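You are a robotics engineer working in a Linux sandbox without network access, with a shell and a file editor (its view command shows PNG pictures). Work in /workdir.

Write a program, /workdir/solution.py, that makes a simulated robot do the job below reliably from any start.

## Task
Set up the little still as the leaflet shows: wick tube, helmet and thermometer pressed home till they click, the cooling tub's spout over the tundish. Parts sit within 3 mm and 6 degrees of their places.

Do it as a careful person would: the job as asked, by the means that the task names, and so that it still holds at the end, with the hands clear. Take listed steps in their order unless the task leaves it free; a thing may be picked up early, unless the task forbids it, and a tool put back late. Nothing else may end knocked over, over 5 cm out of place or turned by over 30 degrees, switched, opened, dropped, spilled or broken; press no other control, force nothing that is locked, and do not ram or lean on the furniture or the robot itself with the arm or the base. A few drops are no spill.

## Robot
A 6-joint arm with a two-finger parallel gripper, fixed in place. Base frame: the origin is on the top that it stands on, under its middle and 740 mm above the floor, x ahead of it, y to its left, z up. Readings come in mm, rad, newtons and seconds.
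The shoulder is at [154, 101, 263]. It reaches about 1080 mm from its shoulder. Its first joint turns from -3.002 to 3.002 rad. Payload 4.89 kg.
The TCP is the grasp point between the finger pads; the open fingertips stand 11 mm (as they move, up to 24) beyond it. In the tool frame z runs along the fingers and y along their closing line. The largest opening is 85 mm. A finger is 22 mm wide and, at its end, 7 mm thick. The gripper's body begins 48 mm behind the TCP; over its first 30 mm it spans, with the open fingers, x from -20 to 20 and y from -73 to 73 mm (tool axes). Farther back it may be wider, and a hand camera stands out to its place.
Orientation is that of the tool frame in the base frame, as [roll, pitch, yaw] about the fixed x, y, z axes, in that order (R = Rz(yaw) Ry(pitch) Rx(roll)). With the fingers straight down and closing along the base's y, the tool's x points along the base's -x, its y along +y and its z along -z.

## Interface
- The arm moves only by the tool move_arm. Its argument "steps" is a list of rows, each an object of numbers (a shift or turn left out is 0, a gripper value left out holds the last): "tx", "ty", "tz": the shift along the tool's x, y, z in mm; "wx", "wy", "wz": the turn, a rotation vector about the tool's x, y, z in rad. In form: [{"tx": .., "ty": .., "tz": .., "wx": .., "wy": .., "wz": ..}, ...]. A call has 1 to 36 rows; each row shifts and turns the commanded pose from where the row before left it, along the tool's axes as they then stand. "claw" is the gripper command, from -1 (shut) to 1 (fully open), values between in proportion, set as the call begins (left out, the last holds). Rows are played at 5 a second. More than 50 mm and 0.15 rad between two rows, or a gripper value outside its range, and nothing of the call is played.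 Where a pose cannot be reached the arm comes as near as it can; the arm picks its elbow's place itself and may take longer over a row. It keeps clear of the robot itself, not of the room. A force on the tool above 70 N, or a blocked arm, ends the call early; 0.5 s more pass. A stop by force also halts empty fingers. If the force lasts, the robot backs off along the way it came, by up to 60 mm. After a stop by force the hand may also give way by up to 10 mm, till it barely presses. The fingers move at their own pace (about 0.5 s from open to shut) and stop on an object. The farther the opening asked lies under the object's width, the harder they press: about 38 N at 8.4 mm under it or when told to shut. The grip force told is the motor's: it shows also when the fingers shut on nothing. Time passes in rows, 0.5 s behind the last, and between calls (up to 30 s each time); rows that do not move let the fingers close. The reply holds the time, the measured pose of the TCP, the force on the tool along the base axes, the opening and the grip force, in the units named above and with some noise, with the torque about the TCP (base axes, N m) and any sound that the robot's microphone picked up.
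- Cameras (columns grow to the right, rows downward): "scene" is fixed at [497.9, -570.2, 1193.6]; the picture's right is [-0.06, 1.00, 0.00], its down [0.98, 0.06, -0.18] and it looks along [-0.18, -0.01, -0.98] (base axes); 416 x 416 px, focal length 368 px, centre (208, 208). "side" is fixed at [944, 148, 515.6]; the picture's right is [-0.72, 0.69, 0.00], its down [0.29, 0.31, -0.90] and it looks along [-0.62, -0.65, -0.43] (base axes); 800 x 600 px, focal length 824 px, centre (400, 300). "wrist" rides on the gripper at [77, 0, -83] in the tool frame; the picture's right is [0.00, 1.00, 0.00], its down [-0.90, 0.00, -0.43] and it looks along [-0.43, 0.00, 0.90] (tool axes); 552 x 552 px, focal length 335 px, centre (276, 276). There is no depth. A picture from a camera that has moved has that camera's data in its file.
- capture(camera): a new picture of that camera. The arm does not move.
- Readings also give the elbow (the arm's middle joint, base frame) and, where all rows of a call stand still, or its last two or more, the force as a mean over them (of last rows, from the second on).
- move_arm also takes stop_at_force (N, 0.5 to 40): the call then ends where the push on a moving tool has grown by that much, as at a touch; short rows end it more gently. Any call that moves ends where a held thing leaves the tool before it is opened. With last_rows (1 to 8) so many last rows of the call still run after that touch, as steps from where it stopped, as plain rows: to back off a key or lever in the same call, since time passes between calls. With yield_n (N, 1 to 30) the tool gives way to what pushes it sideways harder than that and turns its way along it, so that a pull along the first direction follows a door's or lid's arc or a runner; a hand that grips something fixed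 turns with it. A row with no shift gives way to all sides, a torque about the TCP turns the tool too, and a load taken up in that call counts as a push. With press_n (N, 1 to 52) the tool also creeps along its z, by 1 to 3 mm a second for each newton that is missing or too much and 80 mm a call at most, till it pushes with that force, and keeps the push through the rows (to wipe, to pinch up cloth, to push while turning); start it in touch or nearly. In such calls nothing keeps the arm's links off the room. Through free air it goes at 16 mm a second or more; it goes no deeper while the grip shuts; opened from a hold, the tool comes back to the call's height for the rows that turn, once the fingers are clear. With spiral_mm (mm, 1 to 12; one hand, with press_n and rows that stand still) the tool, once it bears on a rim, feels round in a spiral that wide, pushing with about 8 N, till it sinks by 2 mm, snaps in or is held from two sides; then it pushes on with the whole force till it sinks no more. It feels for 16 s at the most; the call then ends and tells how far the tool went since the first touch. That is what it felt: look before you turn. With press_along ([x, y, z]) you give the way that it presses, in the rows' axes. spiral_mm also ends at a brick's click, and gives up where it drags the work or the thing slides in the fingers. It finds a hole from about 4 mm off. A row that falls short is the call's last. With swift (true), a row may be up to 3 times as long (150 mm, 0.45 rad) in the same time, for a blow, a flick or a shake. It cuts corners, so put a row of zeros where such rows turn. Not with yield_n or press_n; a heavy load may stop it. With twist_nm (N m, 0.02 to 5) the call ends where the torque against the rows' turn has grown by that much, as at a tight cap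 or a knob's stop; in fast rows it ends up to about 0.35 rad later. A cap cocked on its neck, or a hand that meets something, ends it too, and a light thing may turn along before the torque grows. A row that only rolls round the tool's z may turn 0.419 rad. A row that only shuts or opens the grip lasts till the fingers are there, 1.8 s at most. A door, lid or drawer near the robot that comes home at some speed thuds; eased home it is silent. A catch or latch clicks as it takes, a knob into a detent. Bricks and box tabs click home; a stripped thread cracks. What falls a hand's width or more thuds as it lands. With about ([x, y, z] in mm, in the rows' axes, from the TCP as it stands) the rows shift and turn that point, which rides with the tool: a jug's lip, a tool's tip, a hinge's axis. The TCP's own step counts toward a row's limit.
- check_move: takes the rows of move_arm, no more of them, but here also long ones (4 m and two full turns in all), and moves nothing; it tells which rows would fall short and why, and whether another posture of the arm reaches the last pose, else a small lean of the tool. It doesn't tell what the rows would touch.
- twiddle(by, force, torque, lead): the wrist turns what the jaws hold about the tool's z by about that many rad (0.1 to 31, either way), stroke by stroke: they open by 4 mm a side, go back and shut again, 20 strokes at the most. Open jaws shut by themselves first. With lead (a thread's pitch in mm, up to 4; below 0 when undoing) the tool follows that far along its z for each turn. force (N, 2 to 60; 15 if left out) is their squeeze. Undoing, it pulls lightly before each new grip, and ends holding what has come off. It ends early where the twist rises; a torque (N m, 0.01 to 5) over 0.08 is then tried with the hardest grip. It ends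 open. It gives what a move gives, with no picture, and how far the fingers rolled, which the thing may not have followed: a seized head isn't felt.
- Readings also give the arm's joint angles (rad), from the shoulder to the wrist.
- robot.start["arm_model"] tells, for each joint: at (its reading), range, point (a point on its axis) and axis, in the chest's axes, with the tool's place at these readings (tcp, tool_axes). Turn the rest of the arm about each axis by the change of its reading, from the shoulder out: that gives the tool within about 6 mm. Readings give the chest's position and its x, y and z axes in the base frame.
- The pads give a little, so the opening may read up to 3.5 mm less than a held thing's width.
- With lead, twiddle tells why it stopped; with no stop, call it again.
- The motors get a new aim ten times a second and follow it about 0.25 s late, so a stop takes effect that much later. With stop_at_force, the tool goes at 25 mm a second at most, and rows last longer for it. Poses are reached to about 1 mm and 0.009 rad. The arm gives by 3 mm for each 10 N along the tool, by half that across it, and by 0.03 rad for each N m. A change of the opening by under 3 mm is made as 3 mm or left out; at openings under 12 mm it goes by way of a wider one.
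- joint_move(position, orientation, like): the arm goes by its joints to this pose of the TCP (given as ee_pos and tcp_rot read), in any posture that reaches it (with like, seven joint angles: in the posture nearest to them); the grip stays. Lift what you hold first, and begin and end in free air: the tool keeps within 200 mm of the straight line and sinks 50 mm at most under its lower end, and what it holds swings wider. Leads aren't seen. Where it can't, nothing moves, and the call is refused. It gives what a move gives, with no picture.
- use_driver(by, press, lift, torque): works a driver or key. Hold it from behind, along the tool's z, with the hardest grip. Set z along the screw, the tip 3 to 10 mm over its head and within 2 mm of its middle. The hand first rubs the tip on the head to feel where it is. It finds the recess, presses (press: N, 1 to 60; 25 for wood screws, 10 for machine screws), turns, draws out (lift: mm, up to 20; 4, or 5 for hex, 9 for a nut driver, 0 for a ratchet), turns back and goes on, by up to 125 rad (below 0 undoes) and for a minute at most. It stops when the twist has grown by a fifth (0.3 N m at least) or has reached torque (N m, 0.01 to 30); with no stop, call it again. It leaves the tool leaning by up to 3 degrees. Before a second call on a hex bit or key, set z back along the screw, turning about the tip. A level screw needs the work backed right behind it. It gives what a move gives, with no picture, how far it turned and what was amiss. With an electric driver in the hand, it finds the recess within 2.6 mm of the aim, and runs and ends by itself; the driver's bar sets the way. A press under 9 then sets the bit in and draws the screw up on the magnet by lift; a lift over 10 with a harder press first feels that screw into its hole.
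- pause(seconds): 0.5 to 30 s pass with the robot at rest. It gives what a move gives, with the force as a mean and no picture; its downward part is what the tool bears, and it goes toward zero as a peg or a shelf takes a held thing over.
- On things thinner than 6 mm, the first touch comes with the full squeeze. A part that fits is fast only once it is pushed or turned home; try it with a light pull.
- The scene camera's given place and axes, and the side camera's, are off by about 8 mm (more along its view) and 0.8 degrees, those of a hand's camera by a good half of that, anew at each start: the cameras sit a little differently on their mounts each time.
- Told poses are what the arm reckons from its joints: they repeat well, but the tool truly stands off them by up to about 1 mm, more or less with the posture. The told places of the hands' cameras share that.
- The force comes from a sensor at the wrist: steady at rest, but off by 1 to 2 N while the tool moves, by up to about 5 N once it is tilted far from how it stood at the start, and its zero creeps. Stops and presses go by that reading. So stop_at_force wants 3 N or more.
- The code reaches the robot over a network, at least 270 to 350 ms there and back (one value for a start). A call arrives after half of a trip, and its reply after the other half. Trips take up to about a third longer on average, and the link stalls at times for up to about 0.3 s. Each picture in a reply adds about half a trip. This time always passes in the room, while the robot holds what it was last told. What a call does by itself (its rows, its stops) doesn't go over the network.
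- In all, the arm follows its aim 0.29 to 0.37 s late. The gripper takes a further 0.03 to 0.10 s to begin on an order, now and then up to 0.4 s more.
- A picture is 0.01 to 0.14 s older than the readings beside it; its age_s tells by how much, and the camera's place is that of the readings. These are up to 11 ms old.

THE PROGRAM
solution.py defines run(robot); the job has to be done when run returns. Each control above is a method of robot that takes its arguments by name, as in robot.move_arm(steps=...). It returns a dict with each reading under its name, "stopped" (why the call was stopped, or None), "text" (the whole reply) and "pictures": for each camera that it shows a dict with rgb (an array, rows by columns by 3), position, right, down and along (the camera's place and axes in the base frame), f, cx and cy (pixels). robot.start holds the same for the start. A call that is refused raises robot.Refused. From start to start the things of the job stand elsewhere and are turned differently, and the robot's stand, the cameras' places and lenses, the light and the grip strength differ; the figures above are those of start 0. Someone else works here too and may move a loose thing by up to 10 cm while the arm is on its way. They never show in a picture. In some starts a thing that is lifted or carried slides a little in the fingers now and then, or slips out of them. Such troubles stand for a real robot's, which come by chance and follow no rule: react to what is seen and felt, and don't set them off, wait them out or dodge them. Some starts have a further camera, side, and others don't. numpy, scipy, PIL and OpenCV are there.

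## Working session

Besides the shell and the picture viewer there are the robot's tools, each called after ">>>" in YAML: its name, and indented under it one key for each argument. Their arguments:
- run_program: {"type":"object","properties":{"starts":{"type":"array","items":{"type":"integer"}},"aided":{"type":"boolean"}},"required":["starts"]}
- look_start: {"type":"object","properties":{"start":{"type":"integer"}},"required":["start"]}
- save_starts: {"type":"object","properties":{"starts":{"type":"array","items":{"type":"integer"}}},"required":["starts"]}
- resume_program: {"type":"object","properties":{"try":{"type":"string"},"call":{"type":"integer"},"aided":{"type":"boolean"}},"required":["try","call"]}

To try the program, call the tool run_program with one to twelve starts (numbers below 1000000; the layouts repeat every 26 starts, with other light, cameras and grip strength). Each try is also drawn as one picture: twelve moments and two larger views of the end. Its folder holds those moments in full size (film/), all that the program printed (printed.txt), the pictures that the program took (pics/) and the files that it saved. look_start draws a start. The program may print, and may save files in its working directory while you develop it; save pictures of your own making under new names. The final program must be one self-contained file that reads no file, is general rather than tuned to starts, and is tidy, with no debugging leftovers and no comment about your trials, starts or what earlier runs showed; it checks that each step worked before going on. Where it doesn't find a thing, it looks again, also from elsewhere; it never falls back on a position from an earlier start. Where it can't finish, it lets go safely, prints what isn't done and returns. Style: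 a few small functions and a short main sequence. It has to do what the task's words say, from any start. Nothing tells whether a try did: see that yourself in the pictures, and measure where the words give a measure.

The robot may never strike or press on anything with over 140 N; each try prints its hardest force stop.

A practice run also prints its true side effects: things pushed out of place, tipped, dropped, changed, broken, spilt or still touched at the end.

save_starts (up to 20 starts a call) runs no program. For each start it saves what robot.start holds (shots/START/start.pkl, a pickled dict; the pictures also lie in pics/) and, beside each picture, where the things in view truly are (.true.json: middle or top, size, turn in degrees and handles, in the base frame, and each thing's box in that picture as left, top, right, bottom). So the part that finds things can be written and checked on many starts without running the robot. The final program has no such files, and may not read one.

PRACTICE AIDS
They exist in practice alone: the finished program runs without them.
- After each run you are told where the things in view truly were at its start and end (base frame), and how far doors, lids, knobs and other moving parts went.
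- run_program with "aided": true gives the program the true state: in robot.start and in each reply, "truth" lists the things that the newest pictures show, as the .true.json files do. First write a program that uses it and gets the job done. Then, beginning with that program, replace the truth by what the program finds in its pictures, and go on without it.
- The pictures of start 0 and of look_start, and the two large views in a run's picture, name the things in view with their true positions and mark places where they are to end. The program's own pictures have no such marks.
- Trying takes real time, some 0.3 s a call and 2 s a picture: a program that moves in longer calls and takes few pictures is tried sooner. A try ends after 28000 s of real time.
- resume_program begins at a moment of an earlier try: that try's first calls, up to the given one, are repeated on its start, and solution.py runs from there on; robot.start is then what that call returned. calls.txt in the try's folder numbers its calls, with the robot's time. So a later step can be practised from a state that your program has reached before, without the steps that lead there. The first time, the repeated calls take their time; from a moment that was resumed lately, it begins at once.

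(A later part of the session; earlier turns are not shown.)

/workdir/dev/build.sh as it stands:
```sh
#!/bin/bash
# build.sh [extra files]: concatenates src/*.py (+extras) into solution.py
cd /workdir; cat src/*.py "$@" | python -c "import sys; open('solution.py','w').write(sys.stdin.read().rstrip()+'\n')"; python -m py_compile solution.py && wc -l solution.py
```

```bash
cd /workdir && cat src/a_head.py src/d_view.py
```

```text
"""Sets up the little still in the leaflet's order.

Every part has a surface model. The wrist camera, calibrated on the base board, fits these
models to edges and colours; grasps and paths are chosen clear of everything that was found.
Lengths are in mm, angles in rad, and poses are 4 x 4 matrices in the robot's base frame.
"""
import copy
import heapq
import itertools
from contextlib import suppress
from dataclasses import dataclass, replace
from functools import cache

import cv2
import numpy as np
from scipy import ndimage
from scipy.optimize import linear_sum_assignment
from scipy.spatial import ConvexHull, KDTree
from scipy.spatial.transform import Rotation

UP = np.array([0.0, 0.0, 1.0])


class Trouble(Exception):
    """A step did not work out."""


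# ---------------------------------------------------------------- poses

def frame(at=(0, 0, 0), turn=(0, 0, 0)):
    """The pose at a point, turned by a rotation vector."""
    pose = np.eye(4)
    pose[:3, :3] = cv2.Rodrigues(np.array(turn, float))[0]
    pose[:3, 3] = at
    return pose


def spin(angle):
    return frame(turn=(0, 0, angle))


def pitch(angle):
    return frame(turn=(0, angle, 0))


def raised(pose, height):
    return frame((0, 0, height)) @ pose


def backed(tool, distance):
    return tool @ frame((0, 0, -distance))


def apply(pose, points):
    return np.asarray(points) @ pose[:3, :3].T + pose[:3, 3]


def inverse(pose):
    return np.linalg.inv(pose)


def unit(vectors):
    return vectors / (np.linalg.norm(vectors, axis=-1, keepdims=True) + 1e-12)


def turn_between(a, b):
    """The rotation vector from pose a to pose b, in a's axes."""
    return cv2.Rodrigues(a[:3, :3].T @ b[:3, :3])[0].ravel()


def apart(a, b):
    """The distance and the angle between two poses."""
    return np.linalg.norm(a[:3, 3] - b[:3, 3]), np.linalg.norm(turn_between(a, b))


def differ(a, b, distance, angle):
    """Whether two poses lie more than a distance or an angle apart."""
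    return max(np.divide(apart(a, b), (distance, angle))) > 1


def tilt_of(pose):
    return np.arccos(np.clip(pose[2, 2], -1, 1))


def heading(vector):
    return np.arctan2(vector[1], vector[0])


def wrap(angle, period=2 * np.pi):
    return (angle + period / 2) % period - period / 2


def all_round(step):
    """Angles round the whole circle, so many degrees apart."""
    return np.radians(np.arange(0, 360, step))


def level_distance(a, b):
    """How far points lie apart, seen from above."""
    return np.linalg.norm(np.subtract(a, b)[..., :2], axis=-1)


def spread(weights, count):
    """Indices of `count` samples, evenly spread by weight."""
    total = np.cumsum(weights)
    return np.searchsorted(total, (np.arange(count) + 0.5) / count * total[-1])


# ---------------------------------------------------------------- pictures

TWISTS = np.diag([1, 1, 1, 0.03, 0.03, 0.03])
ON_TABLE = TWISTS[[0, 1, 5]]


def packed(image, kind=np.uint8):
    """A map in whole 255ths, to save memory."""
    return np.rint(255 * image).astype(kind)


def sample(image, pixels):
    """Bilinear samples of a packed map at (..., 2) pixel places; 0 outside of it."""
    places = pixels.reshape(-1, pixels.shape[-2], 2).astype(np.float32)
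    values = cv2.remap(image, places, None, cv2.INTER_LINEAR)
    return values.reshape(pixels.shape[:-1] + image.shape[2:]) / np.float32(255)


# For each paint, the mean and the spread of (hue, saturation, brightness) against the table's wood.
TONES = np.array([[(0.01, 0.00, -0.1), (0.03, 0.05, 0.45)],
                  [(0.11, -0.07, -0.35), (0.03, 0.07, 0.35)],
                  [(0.36, 0.28, -0.8), (0.14, 0.17, 0.55)],
                  [(-0.06, 0.45, -0.5), (0.07, 0.22, 0.5)],
                  [(-0.04, -0.25, 0.1), (0.035, 0.07, 0.4)],
                  [(-0.55, 0.12, -0.5), (0.22, 0.10, 0.5)],
                  [(-0.12, -0.55, -1.0), (0.13, 0.17, 0.6)],
                  [(0.00, -0.22, -1.2), (0.04, 0.11, 0.45)]], np.float32)


def tones(rgb):
    """Hue, saturation and brightness, on scales where light and colour cast only shift them."""
    red, green, blue = np.moveaxis(np.log(rgb + 8), -1, 0)
    return np.stack([red - green - 0.42 * (green - blue), green - blue, (red + green + blue) / 3], axis=-1)


def wood_colour(rgb):
    """The table's colour: of the warm colours that fill much of a picture, the yellowest."""
    pixels = rgb[::2, ::2].reshape(-1, 3).astype(np.float32)
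    red, green, blue = pixels.T
    pixels = pixels[(red < 246) & (green > 60) & (green > 1.2 * blue) & (red > green)]
    hue, saturation, _ = tones(pixels).T
    alike = hue < np.percentile(hue, 40)
    for _ in range(3):
        alike = np.hypot((hue - np.median(hue[alike])) / 0.03, (saturation - np.median(saturation[alike])) / 0.07) < 1
    return np.median(pixels[alike], axis=0)


def paint_map(rgb, wood):
    """How likely each pixel shows each paint; overexposed channels are read as wood would have them."""
    glare = np.clip(1.1 * cv2.medianBlur(rgb[..., 2].copy(), 121), 225, 252)
    rgb = cv2.GaussianBlur(rgb.astype(np.float32), (0, 0), 0.8)
    for channel in (1, 0):
        burnt = (rgb[..., channel] > 246) & (rgb[..., 2] < glare)
        as_wood = rgb[burnt, channel + 1] * wood[channel] / wood[channel + 1]
        rgb[burnt, channel] = np.maximum(rgb[burnt, channel], as_wood)
    shades = tones(rgb) - tones(wood)
    odds = np.dstack([(1 + (shades - mean) ** 2 @ width ** -2 / 8) ** -5.5 / width.prod() for mean, width in TONES])
    return odds / odds.sum(axis=-1, keepdims=True)


def lenient(paints):
    """Glints and reflections mix paints up, so whatever isn't wood counts a little for each of them."""
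    return 0.8 * paints + 0.2 * paints[..., COPPER:].sum(axis=-1, keepdims=True)


def edge_field(rgb):
    """Edge strength, 0 to 1 whatever the contrast, as a vector at twice the edge's angle."""
    lab = cv2.cvtColor(rgb.astype(np.float32) / 255, cv2.COLOR_RGB2Lab)
    lab = np.dstack([cv2.GaussianBlur(lab[..., 0], (0, 0), 0.6), 1.3 * cv2.GaussianBlur(lab[..., 1:], (0, 0), 0.9)])
    gx, gy = (cv2.Scharr(lab, -1, dx, 1 - dx) / 32 for dx in (1, 0))
    field = np.dstack([(gx * gx - gy * gy).sum(2), 2 * (gx * gy).sum(2)])
    size = np.sqrt(np.hypot(field[..., 0], field[..., 1]))
    local = cv2.GaussianBlur(cv2.dilate(size, np.ones((3, 3))), (0, 0), 1.5)
    return field / (local[..., None] ** 2 + 1.5 ** 2)


def hidden(points, eye, things):
    """Which points lie behind any of the things."""
    behind, rays = np.zeros(len(points), bool), unit(eye - points)
    for thing in things:
        away = eye - thing.middle
        if away @ away - np.max(rays @ away) ** 2 < thing.shape.reach ** 2:
            back = inverse(thing.pose)
            behind |= thing.shape.hides(apply(back, points + 2 * rays), apply(back, eye))
    return behind


class View:
    """One picture, with its camera's pose and the maps that models are matched against."""

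    def __init__(self, picture, mount=None, opening=None, wood=None):
        self.rgb, self.focal = picture["rgb"], picture["f"]
        self.centre = np.array([picture["cx"], picture["cy"]]) - 0.5
        axes = np.transpose([picture[axis] for axis in ("right", "down", "along")])
        self.told = frame(picture["position"], Rotation.from_matrix(axes).as_rotvec())
        self.mount = np.eye(4) if mount is None else mount
        self.wood = wood_colour(self.rgb) if wood is None else wood
        self.edges, self.paints = packed(edge_field(self.rgb), np.int16), packed(paint_map(self.rgb, self.wood))
        self.soft_edges = cv2.GaussianBlur(3 * self.edges // 2, (0, 0), 1.0)
        self.free = packed(np.ones(self.rgb.shape[:2]))
        if opening is not None:
            self.blank_hand(opening)

    def blank_hand(self, opening):
        """Takes the gripper out of the picture."""
        for corners in hand_corners(opening, 6):
            pixels = self.pixels(apply(inverse(LENS @ self.mount), corners))
            cv2.fillConvexPoly(self.free, cv2.convexHull(np.clip(pixels, -4000, 4000).astype(np.int32)), 0)
        self.free = cv2.erode(self.free, np.ones((5, 5)))

    @property
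    def pose(self):
        return self.told @ self.mount

    def pixels(self, points):
        """Where points in the camera's own frame show."""
        return self.focal * points[..., :2] / np.maximum(points[..., 2:], 1) + self.centre

    def project(self, points):
        return self.pixels(apply(inverse(self.pose), points))

    def scale(self, point):
        """Pixels to the mm at a point."""
        return self.focal / np.linalg.norm(point - self.pose[:3, 3])

    def open_to(self, points, others):
        """Which points show in this picture, past the gripper and the other things."""
        if not len(points):
            return np.zeros(0, bool)
        return (sample(self.free, self.project(points)[None])[0] > 0.99) & ~hidden(points, self.pose[:3, 3], others)

    def outline(self, shape, pose, others, count):
        """A placed shape's outline points that show, and their normals in the picture."""
        points, runs = shape.outline(apply(inverse(pose), self.pose[:3, 3]), count)
        points, runs = apply(pose, points), runs @ pose[:3, :3].T
        seen = self.open_to(points, others)
        points, runs = points[seen], runs[seen]
        along = unit(self.project(points + 0.1 * runs) - self.project(points))
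        return points, along[:, ::-1] * (1, -1)

    def patches(self, shape, pose, others, count):
        """A placed shape's surface points that show, and their paints."""
        points, paints = shape.patches(apply(inverse(pose), self.pose[:3, 3]), pose[2, :3], count)
        points = apply(pose, points)
        seen = self.open_to(points, others)
        return points[seen], paints[seen]

    def unexplained(self, known):
        """The paint map without the paints that known things account for."""
        paints = self.paints * (self.free[..., None] > 0) / np.float32(255)
        for thing in known:
            pixels = np.rint(self.project(apply(thing.pose, thing.shape.cloud))).astype(int)
            inside = np.all((pixels >= 0) & (pixels < self.free.shape[::-1]), axis=1)
            marks = np.zeros(paints.shape, np.uint8)
            marks[(*pixels[inside].T[::-1], slice(None) if thing.motley else thing.shape.cloud_paints[inside])] = 1
            size = 3 + 2 * int(0.8 * thing.shape.spacing * self.scale(thing.middle))
            paints[cv2.dilate(marks, np.ones((size, size))) > 0] = 0
        return paints


def edge_match(field, pixels, normals):
    """How well the edges at these pixels run across the normals, -1 to 1."""
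    doubled = np.c_[normals[:, 0] ** 2 - normals[:, 1] ** 2, 2 * normals[:, 0] * normals[:, 1]]
    return np.sum(sample(field, pixels) * doubled, axis=-1)


def edge_targets(view, points, normals, span):
    """For each outline point, the best edge within `span` pixels across it, and its strength."""
    offsets = np.linspace(-1.5, 1.5, 25) * span
    pixels = view.project(points)
    match = edge_match(view.edges, pixels + offsets[:, None, None] * normals, normals)
    peaks = (match[1:-1] >= match[:-2]) & (match[1:-1] >= match[2:])
    merit = peaks * match[1:-1] * np.exp(-0.5 * (offsets[1:-1, None] / span) ** 2)
    best, each = merit.argmax(0), np.arange(len(points))
    before, top, after = (match[best + k, each] for k in range(3))
    shift = np.clip(0.5 * (after - before) / (2 * top - before - after + 1e-6), -0.5, 0.5)
    offset = offsets[best + 1] + shift * (offsets[1] - offsets[0])
    return pixels + offset[:, None] * normals, np.clip(merit.max(0), 0, 0.7)


def edge_pairs(shape, pose, views, others, count, span):
    """For each view that shows a shape: (view, outline points, normals, edges found, their strengths)."""
    outlines = [(view, *view.outline(shape, pose, others, count)) for view in views]
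    return [(*outline, *edge_targets(*outline, span)) for outline in outlines if len(outline[1]) > 8]


def robust_step(misses, weights, softness, hold, gone):
    """The parameters that minimise `misses(parameters)`, outliers weighted down.

    `hold` pulls each parameter back to where it was before it had moved by `gone`.
    """
    step = np.zeros(len(gone))
    base = misses(step)
    slope = np.transpose([(misses(0.01 * row) - base) / 0.01 for row in np.eye(len(step))])
    for _ in range(4):
        pull = slope.T * weights / (1 + ((base + slope @ step) / softness) ** 2)
        step = -np.linalg.solve(pull @ slope + np.diag(0.3 + hold + 0 * step), pull @ base + hold * gone)
    return step


def nudged(pose, twist, about):
    """A pose shifted by twist[:3] and turned by twist[3:] (base axes) about a point."""
    return frame(about + twist[:3], twist[3:]) @ frame(-about) @ pose


def fit(shape, pose, views, freedoms, others=(), spans=(4, 3, 2, 1.5, 1, 1), count=300, hold=0.0):
    """Moves a shape onto the pictures' edges; `freedoms` are the twists that it may follow."""
    gone = np.zeros(len(freedoms))
    for span in spans:
        about, pairs = apply(pose, shape.middle), edge_pairs(shape, pose, views, others, count, span)
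        if not pairs:
            break

        def misses(step):
            move = nudged(np.eye(4), step @ freedoms, about)
            return np.concatenate([np.sum((view.project(apply(move, points)) - targets) * normals, axis=1)
                                   for view, points, normals, targets, _ in pairs])

        step = robust_step(misses, np.concatenate([pair[4] for pair in pairs]), span / 2, np.asarray(hold), gone)
        pose, gone = nudged(pose, step @ freedoms, about), gone + step
    return pose
```

View /workdir/runs/040_start195/film.png

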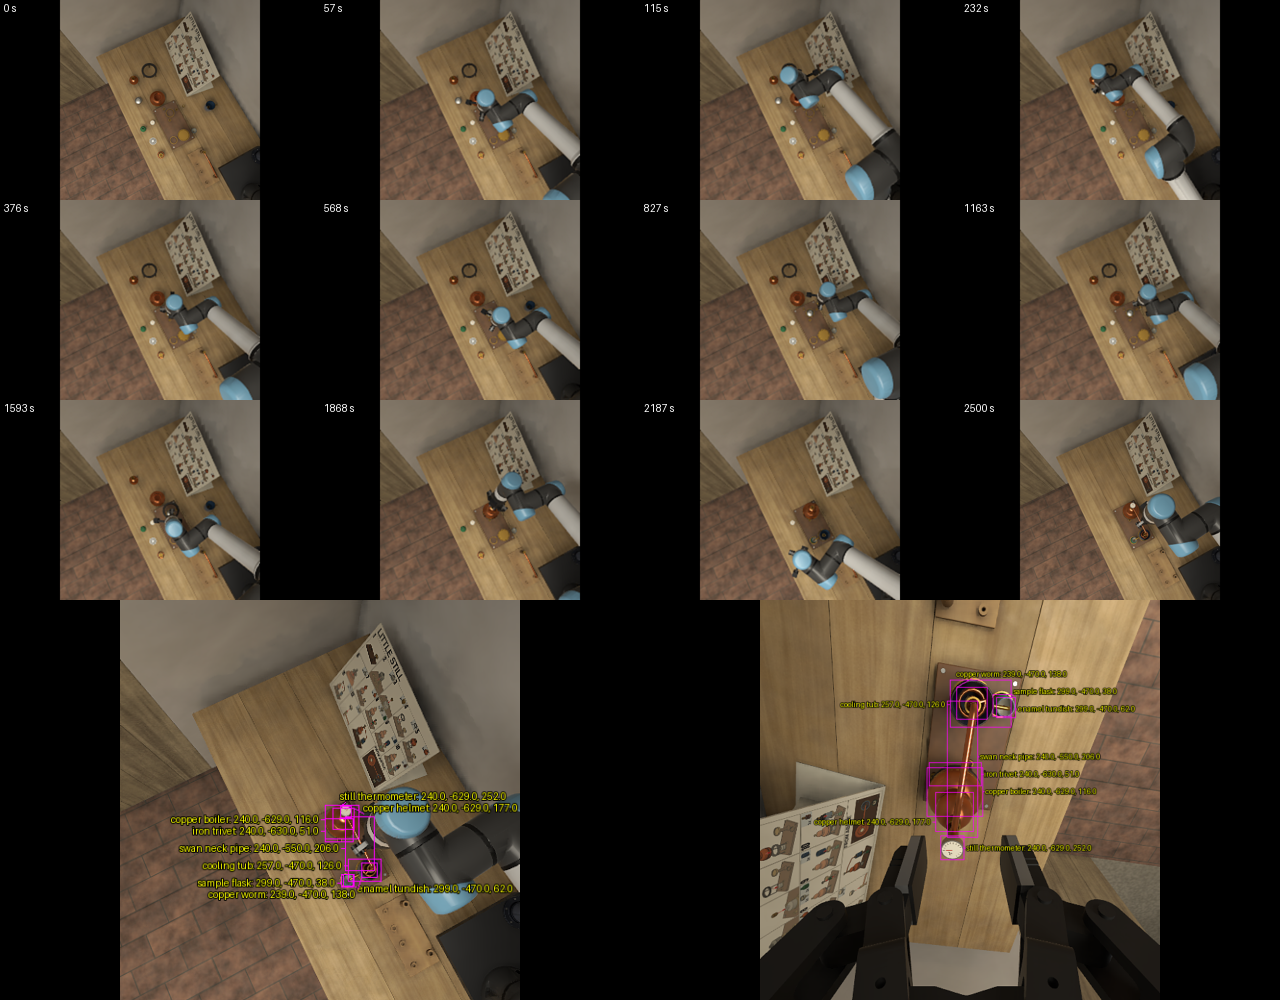

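```bash
cd /workdir && dev/build.sh && cp solution.py dev/solution_041.py; grep -c "open(" solution.py
```

```text
2268 solution.py
0
```

>>> run_program:
  starts: [1002,1004,1007,1010,1011,1012,1014,1017,1018,1021,1022,1024]

```text
start 1002: the program ran to its end; ended at 1968 s after 775 calls; force stops 0; side effects: none; picture: runs/041_start1002/film.png
truly, at the start (base frame, mm): spirit burner middle [387.0, -760.0, 16.0], turned 61.0 degrees; iron trivet middle [383.0, -885.0, 35.0], turned 31.0 degrees; copper boiler middle [393.0, -609.0, 36.0], turned -100.0 degrees; mash sieve middle [515.0, -753.0, 16.0], turned -175.0 degrees; sample flask middle [431.0, -280.0, 22.0], turned 83.0 degrees; enamel tundish middle [279.0, -245.0, 16.0], turned 118.0 degrees; cooling tub middle [404.0, -176.0, 34.0], turned -165.0 degrees; copper worm middle [383.0, 22.0, 20.0], turned -97.0 degrees; swan neck pipe middle [229.0, -101.0, 53.0], turned 90.0 degrees; brass wick tube middle [201.0, -371.0, 10.0], turned 0.0 degrees; copper helmet middle [261.0, -650.0, 35.0], turned -72.0 degrees; still thermometer middle [308.0, -68.0, 20.0], turned 64.0 degrees
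truly, at the end (base frame, mm): spirit burner middle [289.0, -479.0, 32.0], turned 30.0 degrees; iron trivet middle [289.0, -480.0, 51.0], turned 90.0 degrees; copper boiler middle [290.0, -479.0, 116.0], turned -105.0 degrees; mash sieve middle [290.0, -478.0, 149.0], turned 171.0 degrees; sample flask middle [349.0, -321.0, 38.0], turned 83.0 degrees; enamel tundish middle [349.0, -321.0, 62.0], turned 64.0 degrees; cooling tub middle [307.0, -320.0, 126.0], turned 89.0 degrees; copper worm middle [289.0, -319.0, 138.0], turned 173.0 degrees; swan neck pipe middle [289.0, -399.0, 207.0], turned 91.0 degrees; brass wick tube middle [289.0, -479.0, 52.0], turned -15.0 degrees; copper helmet middle [290.0, -479.0, 177.0], turned -51.0 degrees; still thermometer middle [290.0, -478.0, 252.0], turned -25.0 degrees
burner: it slipped out of the fingers
burner: in place
wick tube: in place
trivet: in place
boiler: in place
sieve: in place
helmet: in place
flask: in place
tundish: something has been moved
tundish: in place
tub: in place
worm: it slipped out of the fingers
worm: in place
swan neck: in place
thermometer: in place

start 1004: the program ran to its end; ended at 1531 s after 644 calls; force stops 0; side effects: none; picture: runs/041_start1004/film.png
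truly, at the start (base frame, mm): spirit burner middle [309.0, -817.0, 16.0], turned -147.0 degrees; iron trivet middle [365.0, -925.0, 35.0], turned 5.0 degrees; copper boiler middle [154.0, -797.0, 36.0], turned 1.0 degrees; mash sieve middle [379.0, -426.0, 16.0], turned 87.0 degrees; sample flask middle [370.0, -332.0, 22.0], turned -63.0 degrees; enamel tundish middle [263.0, -313.0, 24.0], turned -83.0 degrees; cooling tub middle [384.0, -202.0, 34.0], turned -165.0 degrees; copper worm middle [54.0, -383.0, 42.0], turned 144.0 degrees; swan neck pipe middle [180.0, -251.0, 53.0], turned 90.0 degrees; brass wick tube middle [419.0, -282.0, 10.0], turned -180.0 degrees; copper helmet middle [426.0, -611.0, 35.0], turned 134.0 degrees; still thermometer middle [406.0, -504.0, 12.0], turned 167.0 degrees
truly, at the end (base frame, mm): spirit burner middle [241.0, -629.0, 32.0], turned -146.0 degrees; iron trivet middle [240.0, -630.0, 51.0], turned -30.0 degrees; copper boiler middle [241.0, -631.0, 116.0], turned 14.0 degrees; mash sieve middle [240.0, -631.0, 149.0], turned 72.0 degrees; sample flask middle [300.0, -471.0, 38.0], turned 12.0 degrees; enamel tundish middle [300.0, -471.0, 62.0], turned -102.0 degrees; cooling tub middle [256.0, -470.0, 126.0], turned 89.0 degrees; copper worm middle [239.0, -470.0, 138.0], turned 179.0 degrees; swan neck pipe middle [240.0, -552.0, 206.0], turned 91.0 degrees; brass wick tube middle [241.0, -629.0, 52.0], turned 61.0 degrees; copper helmet middle [241.0, -631.0, 177.0], turned 117.0 degrees; still thermometer middle [241.0, -631.0, 252.0], turned -162.0 degrees
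burner: in place
wick tube: in place
trivet: in place
boiler: in place
sieve: in place
helmet: in place
flask: in place
tundish: in place
tub: in place
worm: it slipped out of the fingers
worm: in place
swan neck: in place
thermometer: in place

start 1007: the program ran to its end; ended at 1400 s after 600 calls; force stops 0; side effects: none; picture: runs/041_start1007/film.png
truly, at the start (base frame, mm): spirit burner middle [12.0, 561.0, 16.0], turned 148.0 degrees; iron trivet middle [147.0, 940.0, 35.0], turned 174.0 degrees; copper boiler middle [196.0, 797.0, 36.0], turned 61.0 degrees; mash sieve middle [-6.0, 671.0, 16.0], turned 84.0 degrees; sample flask middle [69.0, 293.0, 22.0], turned 120.0 degrees; enamel tundish middle [259.0, 576.0, 16.0], turned 172.0 degrees; cooling tub middle [4.0, 394.0, 34.0], turned -142.0 degrees; copper worm middle [-34.0, 290.0, 42.0], turned -28.0 degrees; swan neck pipe middle [220.0, 251.0, 53.0], turned -90.0 degrees; brass wick tube middle [268.0, 473.0, 10.0], turned -170.0 degrees; copper helmet middle [70.0, 816.0, 35.0], turned 57.0 degrees; still thermometer middle [176.0, 231.0, 20.0], turned -76.0 degrees; leaflet middle [405.0, 761.0, 133.0], turned -91.0 degrees
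truly, at the end (base frame, mm): spirit burner middle [160.0, 631.0, 32.0], turned 168.0 degrees; iron trivet middle [161.0, 629.0, 51.0], turned 150.0 degrees; copper boiler middle [161.0, 629.0, 116.0], turned 45.0 degrees; mash sieve middle [161.0, 629.0, 149.0], turned 71.0 degrees; sample flask middle [100.0, 471.0, 38.0], turned 164.0 degrees; enamel tundish middle [100.0, 471.0, 62.0], turned 35.0 degrees; cooling tub middle [143.0, 471.0, 126.0], turned -90.0 degrees; copper worm middle [160.0, 470.0, 138.0], turned 0.0 degrees; swan neck pipe middle [160.0, 549.0, 206.0], turned -90.0 degrees; brass wick tube middle [160.0, 631.0, 52.0], turned -131.0 degrees; copper helmet middle [161.0, 629.0, 177.0], turned 41.0 degrees; still thermometer middle [161.0, 629.0, 252.0], turned -151.0 degrees
burner: something has been moved
burner: in place
wick tube: in place
trivet: in place
boiler: in place
sieve: in place
helmet: in place
flask: in place
tundish: in place
tub: in place
worm: in place
swan neck: in place
thermometer: in place

start 1010: the program ran to its end; ended at 1395 s after 595 calls; force stops 0; side effects: none; picture: runs/041_start1010/film.png
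truly, at the start (base frame, mm): spirit burner middle [442.0, -588.0, 16.0], turned -71.0 degrees; iron trivet middle [255.0, -909.0, 35.0], turned -1.0 degrees; copper boiler middle [240.0, -738.0, 36.0], turned 66.0 degrees; mash sieve middle [439.0, -421.0, 16.0], turned -23.0 degrees; sample flask middle [279.0, -3.0, 22.0], turned 62.0 degrees; enamel tundish middle [393.0, -289.0, 16.0], turned -178.0 degrees; cooling tub middle [459.0, -200.0, 34.0], turned 27.0 degrees; copper worm middle [174.0, -415.0, 20.0], turned -93.0 degrees; swan neck pipe middle [229.0, -201.0, 53.0], turned 90.0 degrees; brass wick tube middle [384.0, -239.0, 10.0], turned -128.0 degrees; copper helmet middle [372.0, -826.0, 35.0], turned -140.0 degrees; still thermometer middle [525.0, -513.0, 12.0], turned -157.0 degrees
truly, at the end (base frame, mm): spirit burner middle [289.0, -579.0, 32.0], turned -87.0 degrees; iron trivet middle [290.0, -580.0, 51.0], turned -30.0 degrees; copper boiler middle [291.0, -580.0, 116.0], turned 82.0 degrees; mash sieve middle [291.0, -580.0, 149.0], turned -35.0 degrees; sample flask middle [350.0, -420.0, 38.0], turned 47.0 degrees; enamel tundish middle [350.0, -420.0, 62.0], turned -178.0 degrees; cooling tub middle [307.0, -419.0, 126.0], turned 90.0 degrees; copper worm middle [290.0, -419.0, 138.0], turned -139.0 degrees; swan neck pipe middle [290.0, -501.0, 206.0], turned 90.0 degrees; brass wick tube middle [289.0, -579.0, 52.0], turned -125.0 degrees; copper helmet middle [291.0, -580.0, 177.0], turned -140.0 degrees; still thermometer middle [290.0, -580.0, 252.0], turned -177.0 degrees
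burner: in place
wick tube: in place
trivet: in place
boiler: in place
sieve: in place
helmet: in place
flask: in place
tundish: in place
tub: in place
worm: in place
swan neck: in place
thermometer: in place

start 1011: the program ran to its end; ended at 1590 s after 632 calls; force stops 0; side effects: none; picture: runs/041_start1011/film.png
truly, at the start (base frame, mm): spirit burner middle [441.0, -755.0, 16.0], turned 95.0 degrees; iron trivet middle [274.0, -919.0, 35.0], turned 42.0 degrees; copper boiler middle [229.0, -692.0, 36.0], turned 46.0 degrees; mash sieve middle [496.0, -451.0, 16.0], turned 126.0 degrees; sample flask middle [499.0, -351.0, 22.0], turned 63.0 degrees; enamel tundish middle [285.0, -96.0, 24.0], turned -123.0 degrees; cooling tub middle [430.0, -211.0, 34.0], turned -53.0 degrees; copper worm middle [137.0, -344.0, 42.0], turned 8.0 degrees; swan neck pipe middle [230.0, -151.0, 53.0], turned 90.0 degrees; brass wick tube middle [194.0, -317.0, 10.0], turned -110.0 degrees; copper helmet middle [515.0, -556.0, 35.0], turned -154.0 degrees; still thermometer middle [182.0, -397.0, 12.0], turned -98.0 degrees; leaflet middle [17.0, -735.0, 133.0], turned 93.0 degrees
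truly, at the end (base frame, mm): spirit burner middle [291.0, -530.0, 32.0], turned 94.0 degrees; iron trivet middle [291.0, -530.0, 51.0], turned -30.0 degrees; copper boiler middle [290.0, -530.0, 116.0], turned 61.0 degrees; mash sieve middle [290.0, -529.0, 149.0], turned 109.0 degrees; sample flask middle [350.0, -371.0, 38.0], turned 73.0 degrees; enamel tundish middle [350.0, -371.0, 62.0], turned -106.0 degrees; cooling tub middle [308.0, -370.0, 126.0], turned 89.0 degrees; copper worm middle [291.0, -369.0, 138.0], turned 25.0 degrees; swan neck pipe middle [291.0, -450.0, 206.0], turned 90.0 degrees; brass wick tube middle [291.0, -530.0, 52.0], turned 7.0 degrees; copper helmet middle [290.0, -530.0, 177.0], turned -165.0 degrees; still thermometer middle [290.0, -530.0, 252.0], turned -146.0 degrees
burner: in place
wick tube: in place
trivet: in place
boiler: in place
sieve: in place
helmet: in place
flask: in place
tundish: in place
tub: in place
worm: in place
swan neck: in place
thermometer: in place

start 1012: the program ran to its end; ended at 1457 s after 595 calls; force stops 0; side effects: none; picture: runs/041_start1012/film.png
truly, at the start (base frame, mm): spirit burner middle [432.0, -632.0, 16.0], turned -136.0 degrees; iron trivet middle [236.0, -978.0, 35.0], turned -7.0 degrees; copper boiler middle [301.0, -803.0, 36.0], turned -154.0 degrees; mash sieve middle [486.0, -529.0, 16.0], turned 135.0 degrees; sample flask middle [413.0, -384.0, 22.0], turned -107.0 degrees; enamel tundish middle [44.0, -469.0, 16.0], turned -129.0 degrees; cooling tub middle [461.0, -199.0, 34.0], turned 41.0 degrees; copper worm middle [374.0, -247.0, 20.0], turned 77.0 degrees; swan neck pipe middle [230.0, -251.0, 53.0], turned 90.0 degrees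; brass wick tube middle [187.0, -677.0, 10.0], turned -178.0 degrees; copper helmet middle [455.0, -901.0, 35.0], turned -162.0 degrees; still thermometer middle [35.0, -327.0, 12.0], turned 72.0 degrees
truly, at the end (base frame, mm): spirit burner middle [289.0, -630.0, 32.0], turned -135.0 degrees; iron trivet middle [289.0, -630.0, 51.0], turned 90.0 degrees; copper boiler middle [289.0, -630.0, 116.0], turned -152.0 degrees; mash sieve middle [289.0, -631.0, 149.0], turned 105.0 degrees; sample flask middle [349.0, -470.0, 38.0], turned -109.0 degrees; enamel tundish middle [349.0, -470.0, 62.0], turned -120.0 degrees; cooling tub middle [307.0, -470.0, 126.0], turned 91.0 degrees; copper worm middle [290.0, -470.0, 138.0], turned 137.0 degrees; swan neck pipe middle [289.0, -550.0, 206.0], turned 90.0 degrees; brass wick tube middle [289.0, -630.0, 52.0], turned -148.0 degrees; copper helmet middle [289.0, -630.0, 177.0], turned 59.0 degrees; still thermometer middle [289.0, -630.0, 252.0], turned 88.0 degrees
burner: in place
wick tube: in place
trivet: in place
boiler: in place
sieve: in place
helmet: in place
flask: in place
tundish: in place
tub: in place
worm: in place
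swan neck: in place
thermometer: in place

start 1014: the program ran to its end; ended at 1309 s after 573 calls; force stops 0; side effects: none; picture: runs/041_start1014/film.png
truly, at the start (base frame, mm): spirit burner middle [165.0, -695.0, 16.0], turned -86.0 degrees; iron trivet middle [414.0, -958.0, 35.0], turned 72.0 degrees; copper boiler middle [505.0, -675.0, 36.0], turned 0.0 degrees; mash sieve middle [124.0, -579.0, 16.0], turned -174.0 degrees; sample flask middle [400.0, -334.0, 22.0], turned 27.0 degrees; enamel tundish middle [148.0, -516.0, 16.0], turned -56.0 degrees; cooling tub middle [160.0, -399.0, 34.0], turned 84.0 degrees; copper worm middle [302.0, -392.0, 42.0], turned 174.0 degrees; swan neck pipe middle [229.0, -251.0, 53.0], turned 90.0 degrees; brass wick tube middle [416.0, -415.0, 10.0], turned -153.0 degrees; copper helmet middle [334.0, -829.0, 35.0], turned -73.0 degrees; still thermometer middle [409.0, -197.0, 12.0], turned -168.0 degrees
truly, at the end (base frame, mm): spirit burner middle [290.0, -629.0, 32.0], turned -86.0 degrees; iron trivet middle [290.0, -629.0, 51.0], turned -30.0 degrees; copper boiler middle [290.0, -629.0, 116.0], turned -15.0 degrees; mash sieve middle [291.0, -629.0, 149.0], turned -146.0 degrees; sample flask middle [349.0, -470.0, 38.0], turned 13.0 degrees; enamel tundish middle [349.0, -470.0, 62.0], turned -11.0 degrees; cooling tub middle [307.0, -471.0, 126.0], turned 90.0 degrees; copper worm middle [290.0, -470.0, 138.0], turned -100.0 degrees; swan neck pipe middle [290.0, -550.0, 206.0], turned 90.0 degrees; brass wick tube middle [290.0, -629.0, 52.0], turned -153.0 degrees; copper helmet middle [290.0, -629.0, 177.0], turned -81.0 degrees; still thermometer middle [289.0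, -629.0, 252.0], turned 162.0 degrees
burner: in place
wick tube: in place
trivet: in place
boiler: in place
sieve: in place
helmet: in place
flask: in place
tundish: in place
tub: in place
worm: in place
swan neck: in place
thermometer: in place

start 1017: the program ran to its end; ended at 1646 s after 684 calls; force stops 0; side effects: none; picture: runs/041_start1017/film.png
truly, at the start (base frame, mm): spirit burner middle [497.0, -784.0, 16.0], turned -130.0 degrees; iron trivet middle [270.0, -975.0, 35.0], turned -59.0 degrees; copper boiler middle [304.0, -807.0, 36.0], turned -85.0 degrees; mash sieve middle [402.0, -662.0, 16.0], turned 1.0 degrees; sample flask middle [398.0, -90.0, 22.0], turned -21.0 degrees; enamel tundish middle [391.0, -373.0, 16.0], turned 35.0 degrees; cooling tub middle [479.0, -533.0, 34.0], turned 122.0 degrees; copper worm middle [228.0, -383.0, 37.0], turned -139.0 degrees; swan neck pipe middle [230.0, -251.0, 53.0], turned 90.0 degrees; brass wick tube middle [412.0, -153.0, 10.0], turned -15.0 degrees; copper helmet middle [457.0, -913.0, 35.0], turned 93.0 degrees; still thermometer middle [473.0, -342.0, 12.0], turned 16.0 degrees
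truly, at the end (base frame, mm): spirit burner middle [290.0, -630.0, 32.0], turned -144.0 degrees; iron trivet middle [291.0, -631.0, 51.0], turned -30.0 degrees; copper boiler middle [291.0, -631.0, 116.0], turned -85.0 degrees; mash sieve middle [292.0, -631.0, 149.0], turned 17.0 degrees; sample flask middle [350.0, -470.0, 38.0], turned -24.0 degrees; enamel tundish middle [350.0, -470.0, 62.0], turned -64.0 degrees; cooling tub middle [307.0, -470.0, 126.0], turned 90.0 degrees; copper worm middle [290.0, -470.0, 138.0], turned -28.0 degrees; swan neck pipe middle [291.0, -551.0, 206.0], turned 91.0 degrees; brass wick tube middle [290.0, -630.0, 52.0], turned -44.0 degrees; copper helmet middle [291.0, -631.0, 177.0], turned 111.0 degrees; still thermometer middle [292.0, -631.0, 252.0], turned 3.0 degrees
burner: in place
wick tube: in place
trivet: in place
boiler: in place
sieve: in place
helmet: in place
flask: in place
tundish: something has been moved
tundish: in place
tub: in place
worm: in place
swan neck: in place
thermometer: in place

start 1018: the program ran to its end; ended at 1554 s after 629 calls; force stops 0; side effects: none; picture: runs/041_start1018/film.png
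truly, at the start (base frame, mm): spirit burner middle [487.0, -757.0, 16.0], turned 10.0 degrees; iron trivet middle [375.0, -822.0, 35.0], turned -11.0 degrees; copper boiler middle [234.0, -859.0, 36.0], turned -73.0 degrees; mash sieve middle [407.0, -481.0, 16.0], turned 111.0 degrees; sample flask middle [457.0, -267.0, 22.0], turned -1.0 degrees; enamel tundish middle [433.0, -368.0, 16.0], turned -139.0 degrees; cooling tub middle [408.0, -40.0, 34.0], turned 154.0 degrees; copper worm middle [361.0, -303.0, 20.0], turned -172.0 degrees; swan neck pipe middle [230.0, -201.0, 53.0], turned 90.0 degrees; brass wick tube middle [481.0, -537.0, 10.0], turned 96.0 degrees; copper helmet middle [469.0, -609.0, 35.0], turned -14.0 degrees; still thermometer middle [383.0, -277.0, 9.0], turned -163.0 degrees; leaflet middle [46.0, -781.0, 133.0], turned 90.0 degrees
truly, at the end (base frame, mm): spirit burner middle [290.0, -580.0, 32.0], turned -6.0 degrees; iron trivet middle [290.0, -580.0, 51.0], turned -30.0 degrees; copper boiler middle [290.0, -579.0, 116.0], turned -57.0 degrees; mash sieve middle [290.0, -580.0, 149.0], turned 110.0 degrees; sample flask middle [350.0, -421.0, 38.0], turned 14.0 degrees; enamel tundish middle [350.0, -421.0, 62.0], turned -139.0 degrees; cooling tub middle [307.0, -420.0, 126.0], turned 90.0 degrees; copper worm middle [290.0, -420.0, 138.0], turned 114.0 degrees; swan neck pipe middle [290.0, -501.0, 206.0], turned 90.0 degrees; brass wick tube middle [290.0, -580.0, 52.0], turned 64.0 degrees; copper helmet middle [290.0, -579.0, 177.0], turned -27.0 degrees; still thermometer middle [290.0, -580.0, 252.0], turned -171.0 degrees
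burner: in place
wick tube: in place
trivet: in place
boiler: in place
sieve: in place
helmet: in place
flask: in place
tundish: in place
tub: in place
worm: it slipped out of the fingers
worm: in place
swan neck: in place
thermometer: in place

start 1021: the program ran to its end; ended at 1538 s after 636 calls; force stops 0; side effects: none; picture: runs/041_start1021/film.png
truly, at the start (base frame, mm): spirit burner middle [463.0, -551.0, 16.0], turned 67.0 degrees; iron trivet middle [331.0, -945.0, 35.0], turned 108.0 degrees; copper boiler middle [363.0, -784.0, 36.0], turned 49.0 degrees; mash sieve middle [478.0, -816.0, 16.0], turned -119.0 degrees; sample flask middle [427.0, -420.0, 22.0], turned 72.0 degrees; enamel tundish middle [173.0, -408.0, 16.0], turned -4.0 degrees; cooling tub middle [424.0, -285.0, 34.0], turned -96.0 degrees; copper worm middle [357.0, -285.0, 20.0], turned 65.0 degrees; swan neck pipe middle [229.0, -201.0, 53.0], turned 90.0 degrees; brass wick tube middle [171.0, -541.0, 10.0], turned -14.0 degrees; copper helmet middle [221.0, -780.0, 35.0], turned -143.0 degrees; still thermometer middle [351.0, -129.0, 12.0], turned 128.0 degrees
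truly, at the end (base frame, mm): spirit burner middle [290.0, -580.0, 32.0], turned 43.0 degrees; iron trivet middle [290.0, -580.0, 51.0], turned -30.0 degrees; copper boiler middle [291.0, -580.0, 116.0], turned 19.0 degrees; mash sieve middle [290.0, -580.0, 149.0], turned -163.0 degrees; sample flask middle [350.0, -420.0, 38.0], turned 58.0 degrees; enamel tundish middle [350.0, -420.0, 62.0], turned 35.0 degrees; cooling tub middle [307.0, -421.0, 126.0], turned 90.0 degrees; copper worm middle [290.0, -421.0, 138.0], turned -90.0 degrees; swan neck pipe middle [290.0, -500.0, 207.0], turned 90.0 degrees; brass wick tube middle [290.0, -580.0, 52.0], turned 1.0 degrees; copper helmet middle [291.0, -580.0, 177.0], turned -140.0 degrees; still thermometer middle [290.0, -579.0, 252.0], turned 111.0 degrees
burner: it slipped out of the fingers
burner: in place
wick tube: in place
trivet: in place
boiler: in place
sieve: it slipped out of the fingers
sieve: in place
helmet: in place
flask: in place
tundish: in place
tub: in place
worm: in place
swan neck: in place
thermometer: in place

start 1022: the program ran to its end; ended at 1693 s after 647 calls; force stops 0; side effects: none; picture: runs/041_start1022/film.png
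truly, at the start (base frame, mm): spirit burner middle [186.0, -636.0, 16.0], turned -70.0 degrees; iron trivet middle [240.0, -846.0, 35.0], turned -59.0 degrees; copper boiler middle [283.0, -696.0, 36.0], turned 93.0 degrees; mash sieve middle [447.0, -438.0, 16.0], turned -158.0 degrees; sample flask middle [377.0, -204.0, 22.0], turned -124.0 degrees; enamel tundish middle [224.0, -306.0, 10.0], turned -178.0 degrees; cooling tub middle [478.0, -282.0, 34.0], turned -21.0 degrees; copper worm middle [257.0, -191.0, 28.0], turned -80.0 degrees; swan neck pipe middle [229.0, -151.0, 53.0], turned 90.0 degrees; brass wick tube middle [505.0, -46.0, 10.0], turned -85.0 degrees; copper helmet middle [455.0, -622.0, 35.0], turned 178.0 degrees; still thermometer middle [215.0, -437.0, 9.0], turned -137.0 degrees
truly, at the end (base frame, mm): spirit burner middle [289.0, -530.0, 32.0], turned -56.0 degrees; iron trivet middle [290.0, -531.0, 51.0], turned -150.0 degrees; copper boiler middle [289.0, -530.0, 116.0], turned 93.0 degrees; mash sieve middle [289.0, -530.0, 149.0], turned -175.0 degrees; sample flask middle [350.0, -369.0, 38.0], turned -138.0 degrees; enamel tundish middle [350.0, -369.0, 62.0], turned -109.0 degrees; cooling tub middle [306.0, -369.0, 126.0], turned 90.0 degrees; copper worm middle [289.0, -368.0, 138.0], turned -147.0 degrees; swan neck pipe middle [289.0, -450.0, 206.0], turned 90.0 degrees; brass wick tube middle [289.0, -530.0, 52.0], turned -147.0 degrees; copper helmet middle [289.0, -530.0, 177.0], turned 160.0 degrees; still thermometer middle [289.0, -529.0, 252.0], turned -138.0 degrees
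burner: in place
wick tube: in place
trivet: in place
boiler: in place
sieve: in place
helmet: in place
flask: in place
tundish: in place
tub: in place
worm: in place
swan neck: in place
thermometer: in place

start 1024: the program ran to its end; ended at 1454 s after 614 calls; force stops 0; side effects: none; picture: runs/041_start1024/film.png
truly, at the start (base frame, mm): spirit burner middle [425.0, -457.0, 16.0], turned 50.0 degrees; iron trivet middle [390.0, -630.0, 35.0], turned -102.0 degrees; copper boiler middle [263.0, -935.0, 36.0], turned 15.0 degrees; mash sieve middle [420.0, -343.0, 16.0], turned 139.0 degrees; sample flask middle [403.0, -530.0, 22.0], turned -106.0 degrees; enamel tundish middle [400.0, -129.0, 16.0], turned 58.0 degrees; cooling tub middle [384.0, -261.0, 34.0], turned -84.0 degrees; copper worm middle [-1.0, -382.0, 42.0], turned 22.0 degrees; swan neck pipe middle [179.0, -201.0, 53.0], turned 90.0 degrees; brass wick tube middle [283.0, -186.0, 8.0], turned -88.0 degrees; copper helmet middle [451.0, -837.0, 35.0], turned -54.0 degrees; still thermometer middle [375.0, -45.0, 12.0], turned -67.0 degrees
truly, at the end (base frame, mm): spirit burner middle [240.0, -581.0, 32.0], turned 3.0 degrees; iron trivet middle [240.0, -579.0, 51.0], turned -150.0 degrees; copper boiler middle [240.0, -579.0, 116.0], turned 31.0 degrees; mash sieve middle [240.0, -579.0, 149.0], turned 125.0 degrees; sample flask middle [300.0, -421.0, 38.0], turned -91.0 degrees; enamel tundish middle [300.0, -421.0, 62.0], turned 28.0 degrees; cooling tub middle [256.0, -421.0, 126.0], turned 90.0 degrees; copper worm middle [240.0, -421.0, 138.0], turned 38.0 degrees; swan neck pipe middle [240.0, -500.0, 206.0], turned 90.0 degrees; brass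 wick tube middle [240.0, -581.0, 52.0], turned -105.0 degrees; copper helmet middle [240.0, -579.0, 177.0], turned -68.0 degrees; still thermometer middle [240.0, -580.0, 252.0], turned -112.0 degrees
burner: in place
wick tube: in place
trivet: in place
boiler: in place
sieve: in place
helmet: in place
flask: in place
tundish: in place
tub: in place
worm: in place
swan neck: in place
thermometer: in place
```

```bash
cd /workdir; ls runs/041_start1002 runs/041_start1002/film | head -40; ls runs/041_start1002/pics | tail -4; python - <<'E'
import cv2,glob,numpy as np
ims=[]
for d in sorted(glob.glob('/workdir/runs/041_*')):
    f=sorted(glob.glob(d+'/pics/*wrist.png'))[-1]
    im=cv2.resize(cv2.imread(f),(400,400),interpolation=cv2.INTER_AREA); cv2.putText(im,d[-4:],(5,20),0,0.7,(0,255,255),2); ims.append(im)
cv2.imwrite('/workdir/view/end41.png',np.vstack([np.hstack(ims[i:i+4]) for i in (0,4,8)]))
E
```

```text
runs/041_start1002:
calls.txt
film
film.png
pics
printed.txt
solution.py

runs/041_start1002/film:
00_0s.png
01_50s.png
02_109s.png
03_190s.png
04_288s.png
05_424s.png
06_670s.png
07_922s.png
08_1211s.png
09_1444s.png
10_1701s.png
11_1968s.png
829_wrist.json
829_wrist.png
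831_wrist.json
831_wrist.png
```

View /workdir/view/end41.png

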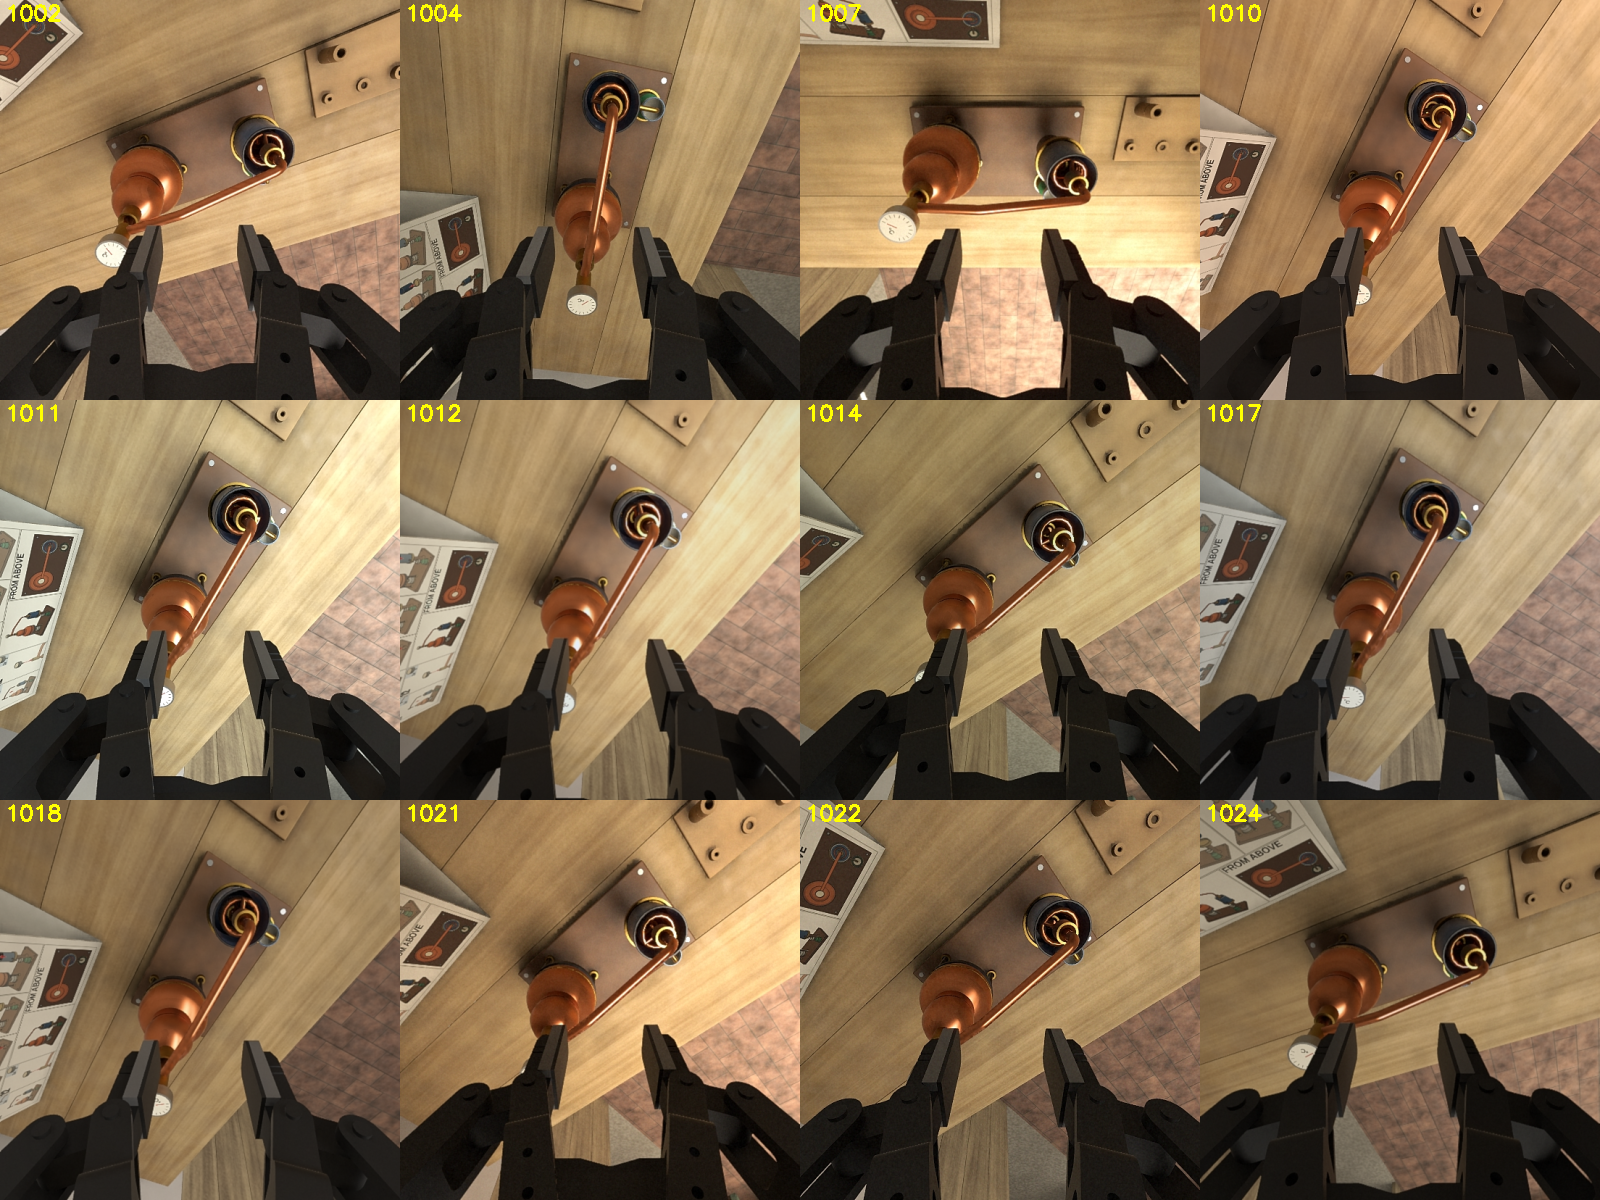

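```bash
cd /workdir && dev/build.sh dev/spy.py
```

```text
2369 solution.py
```

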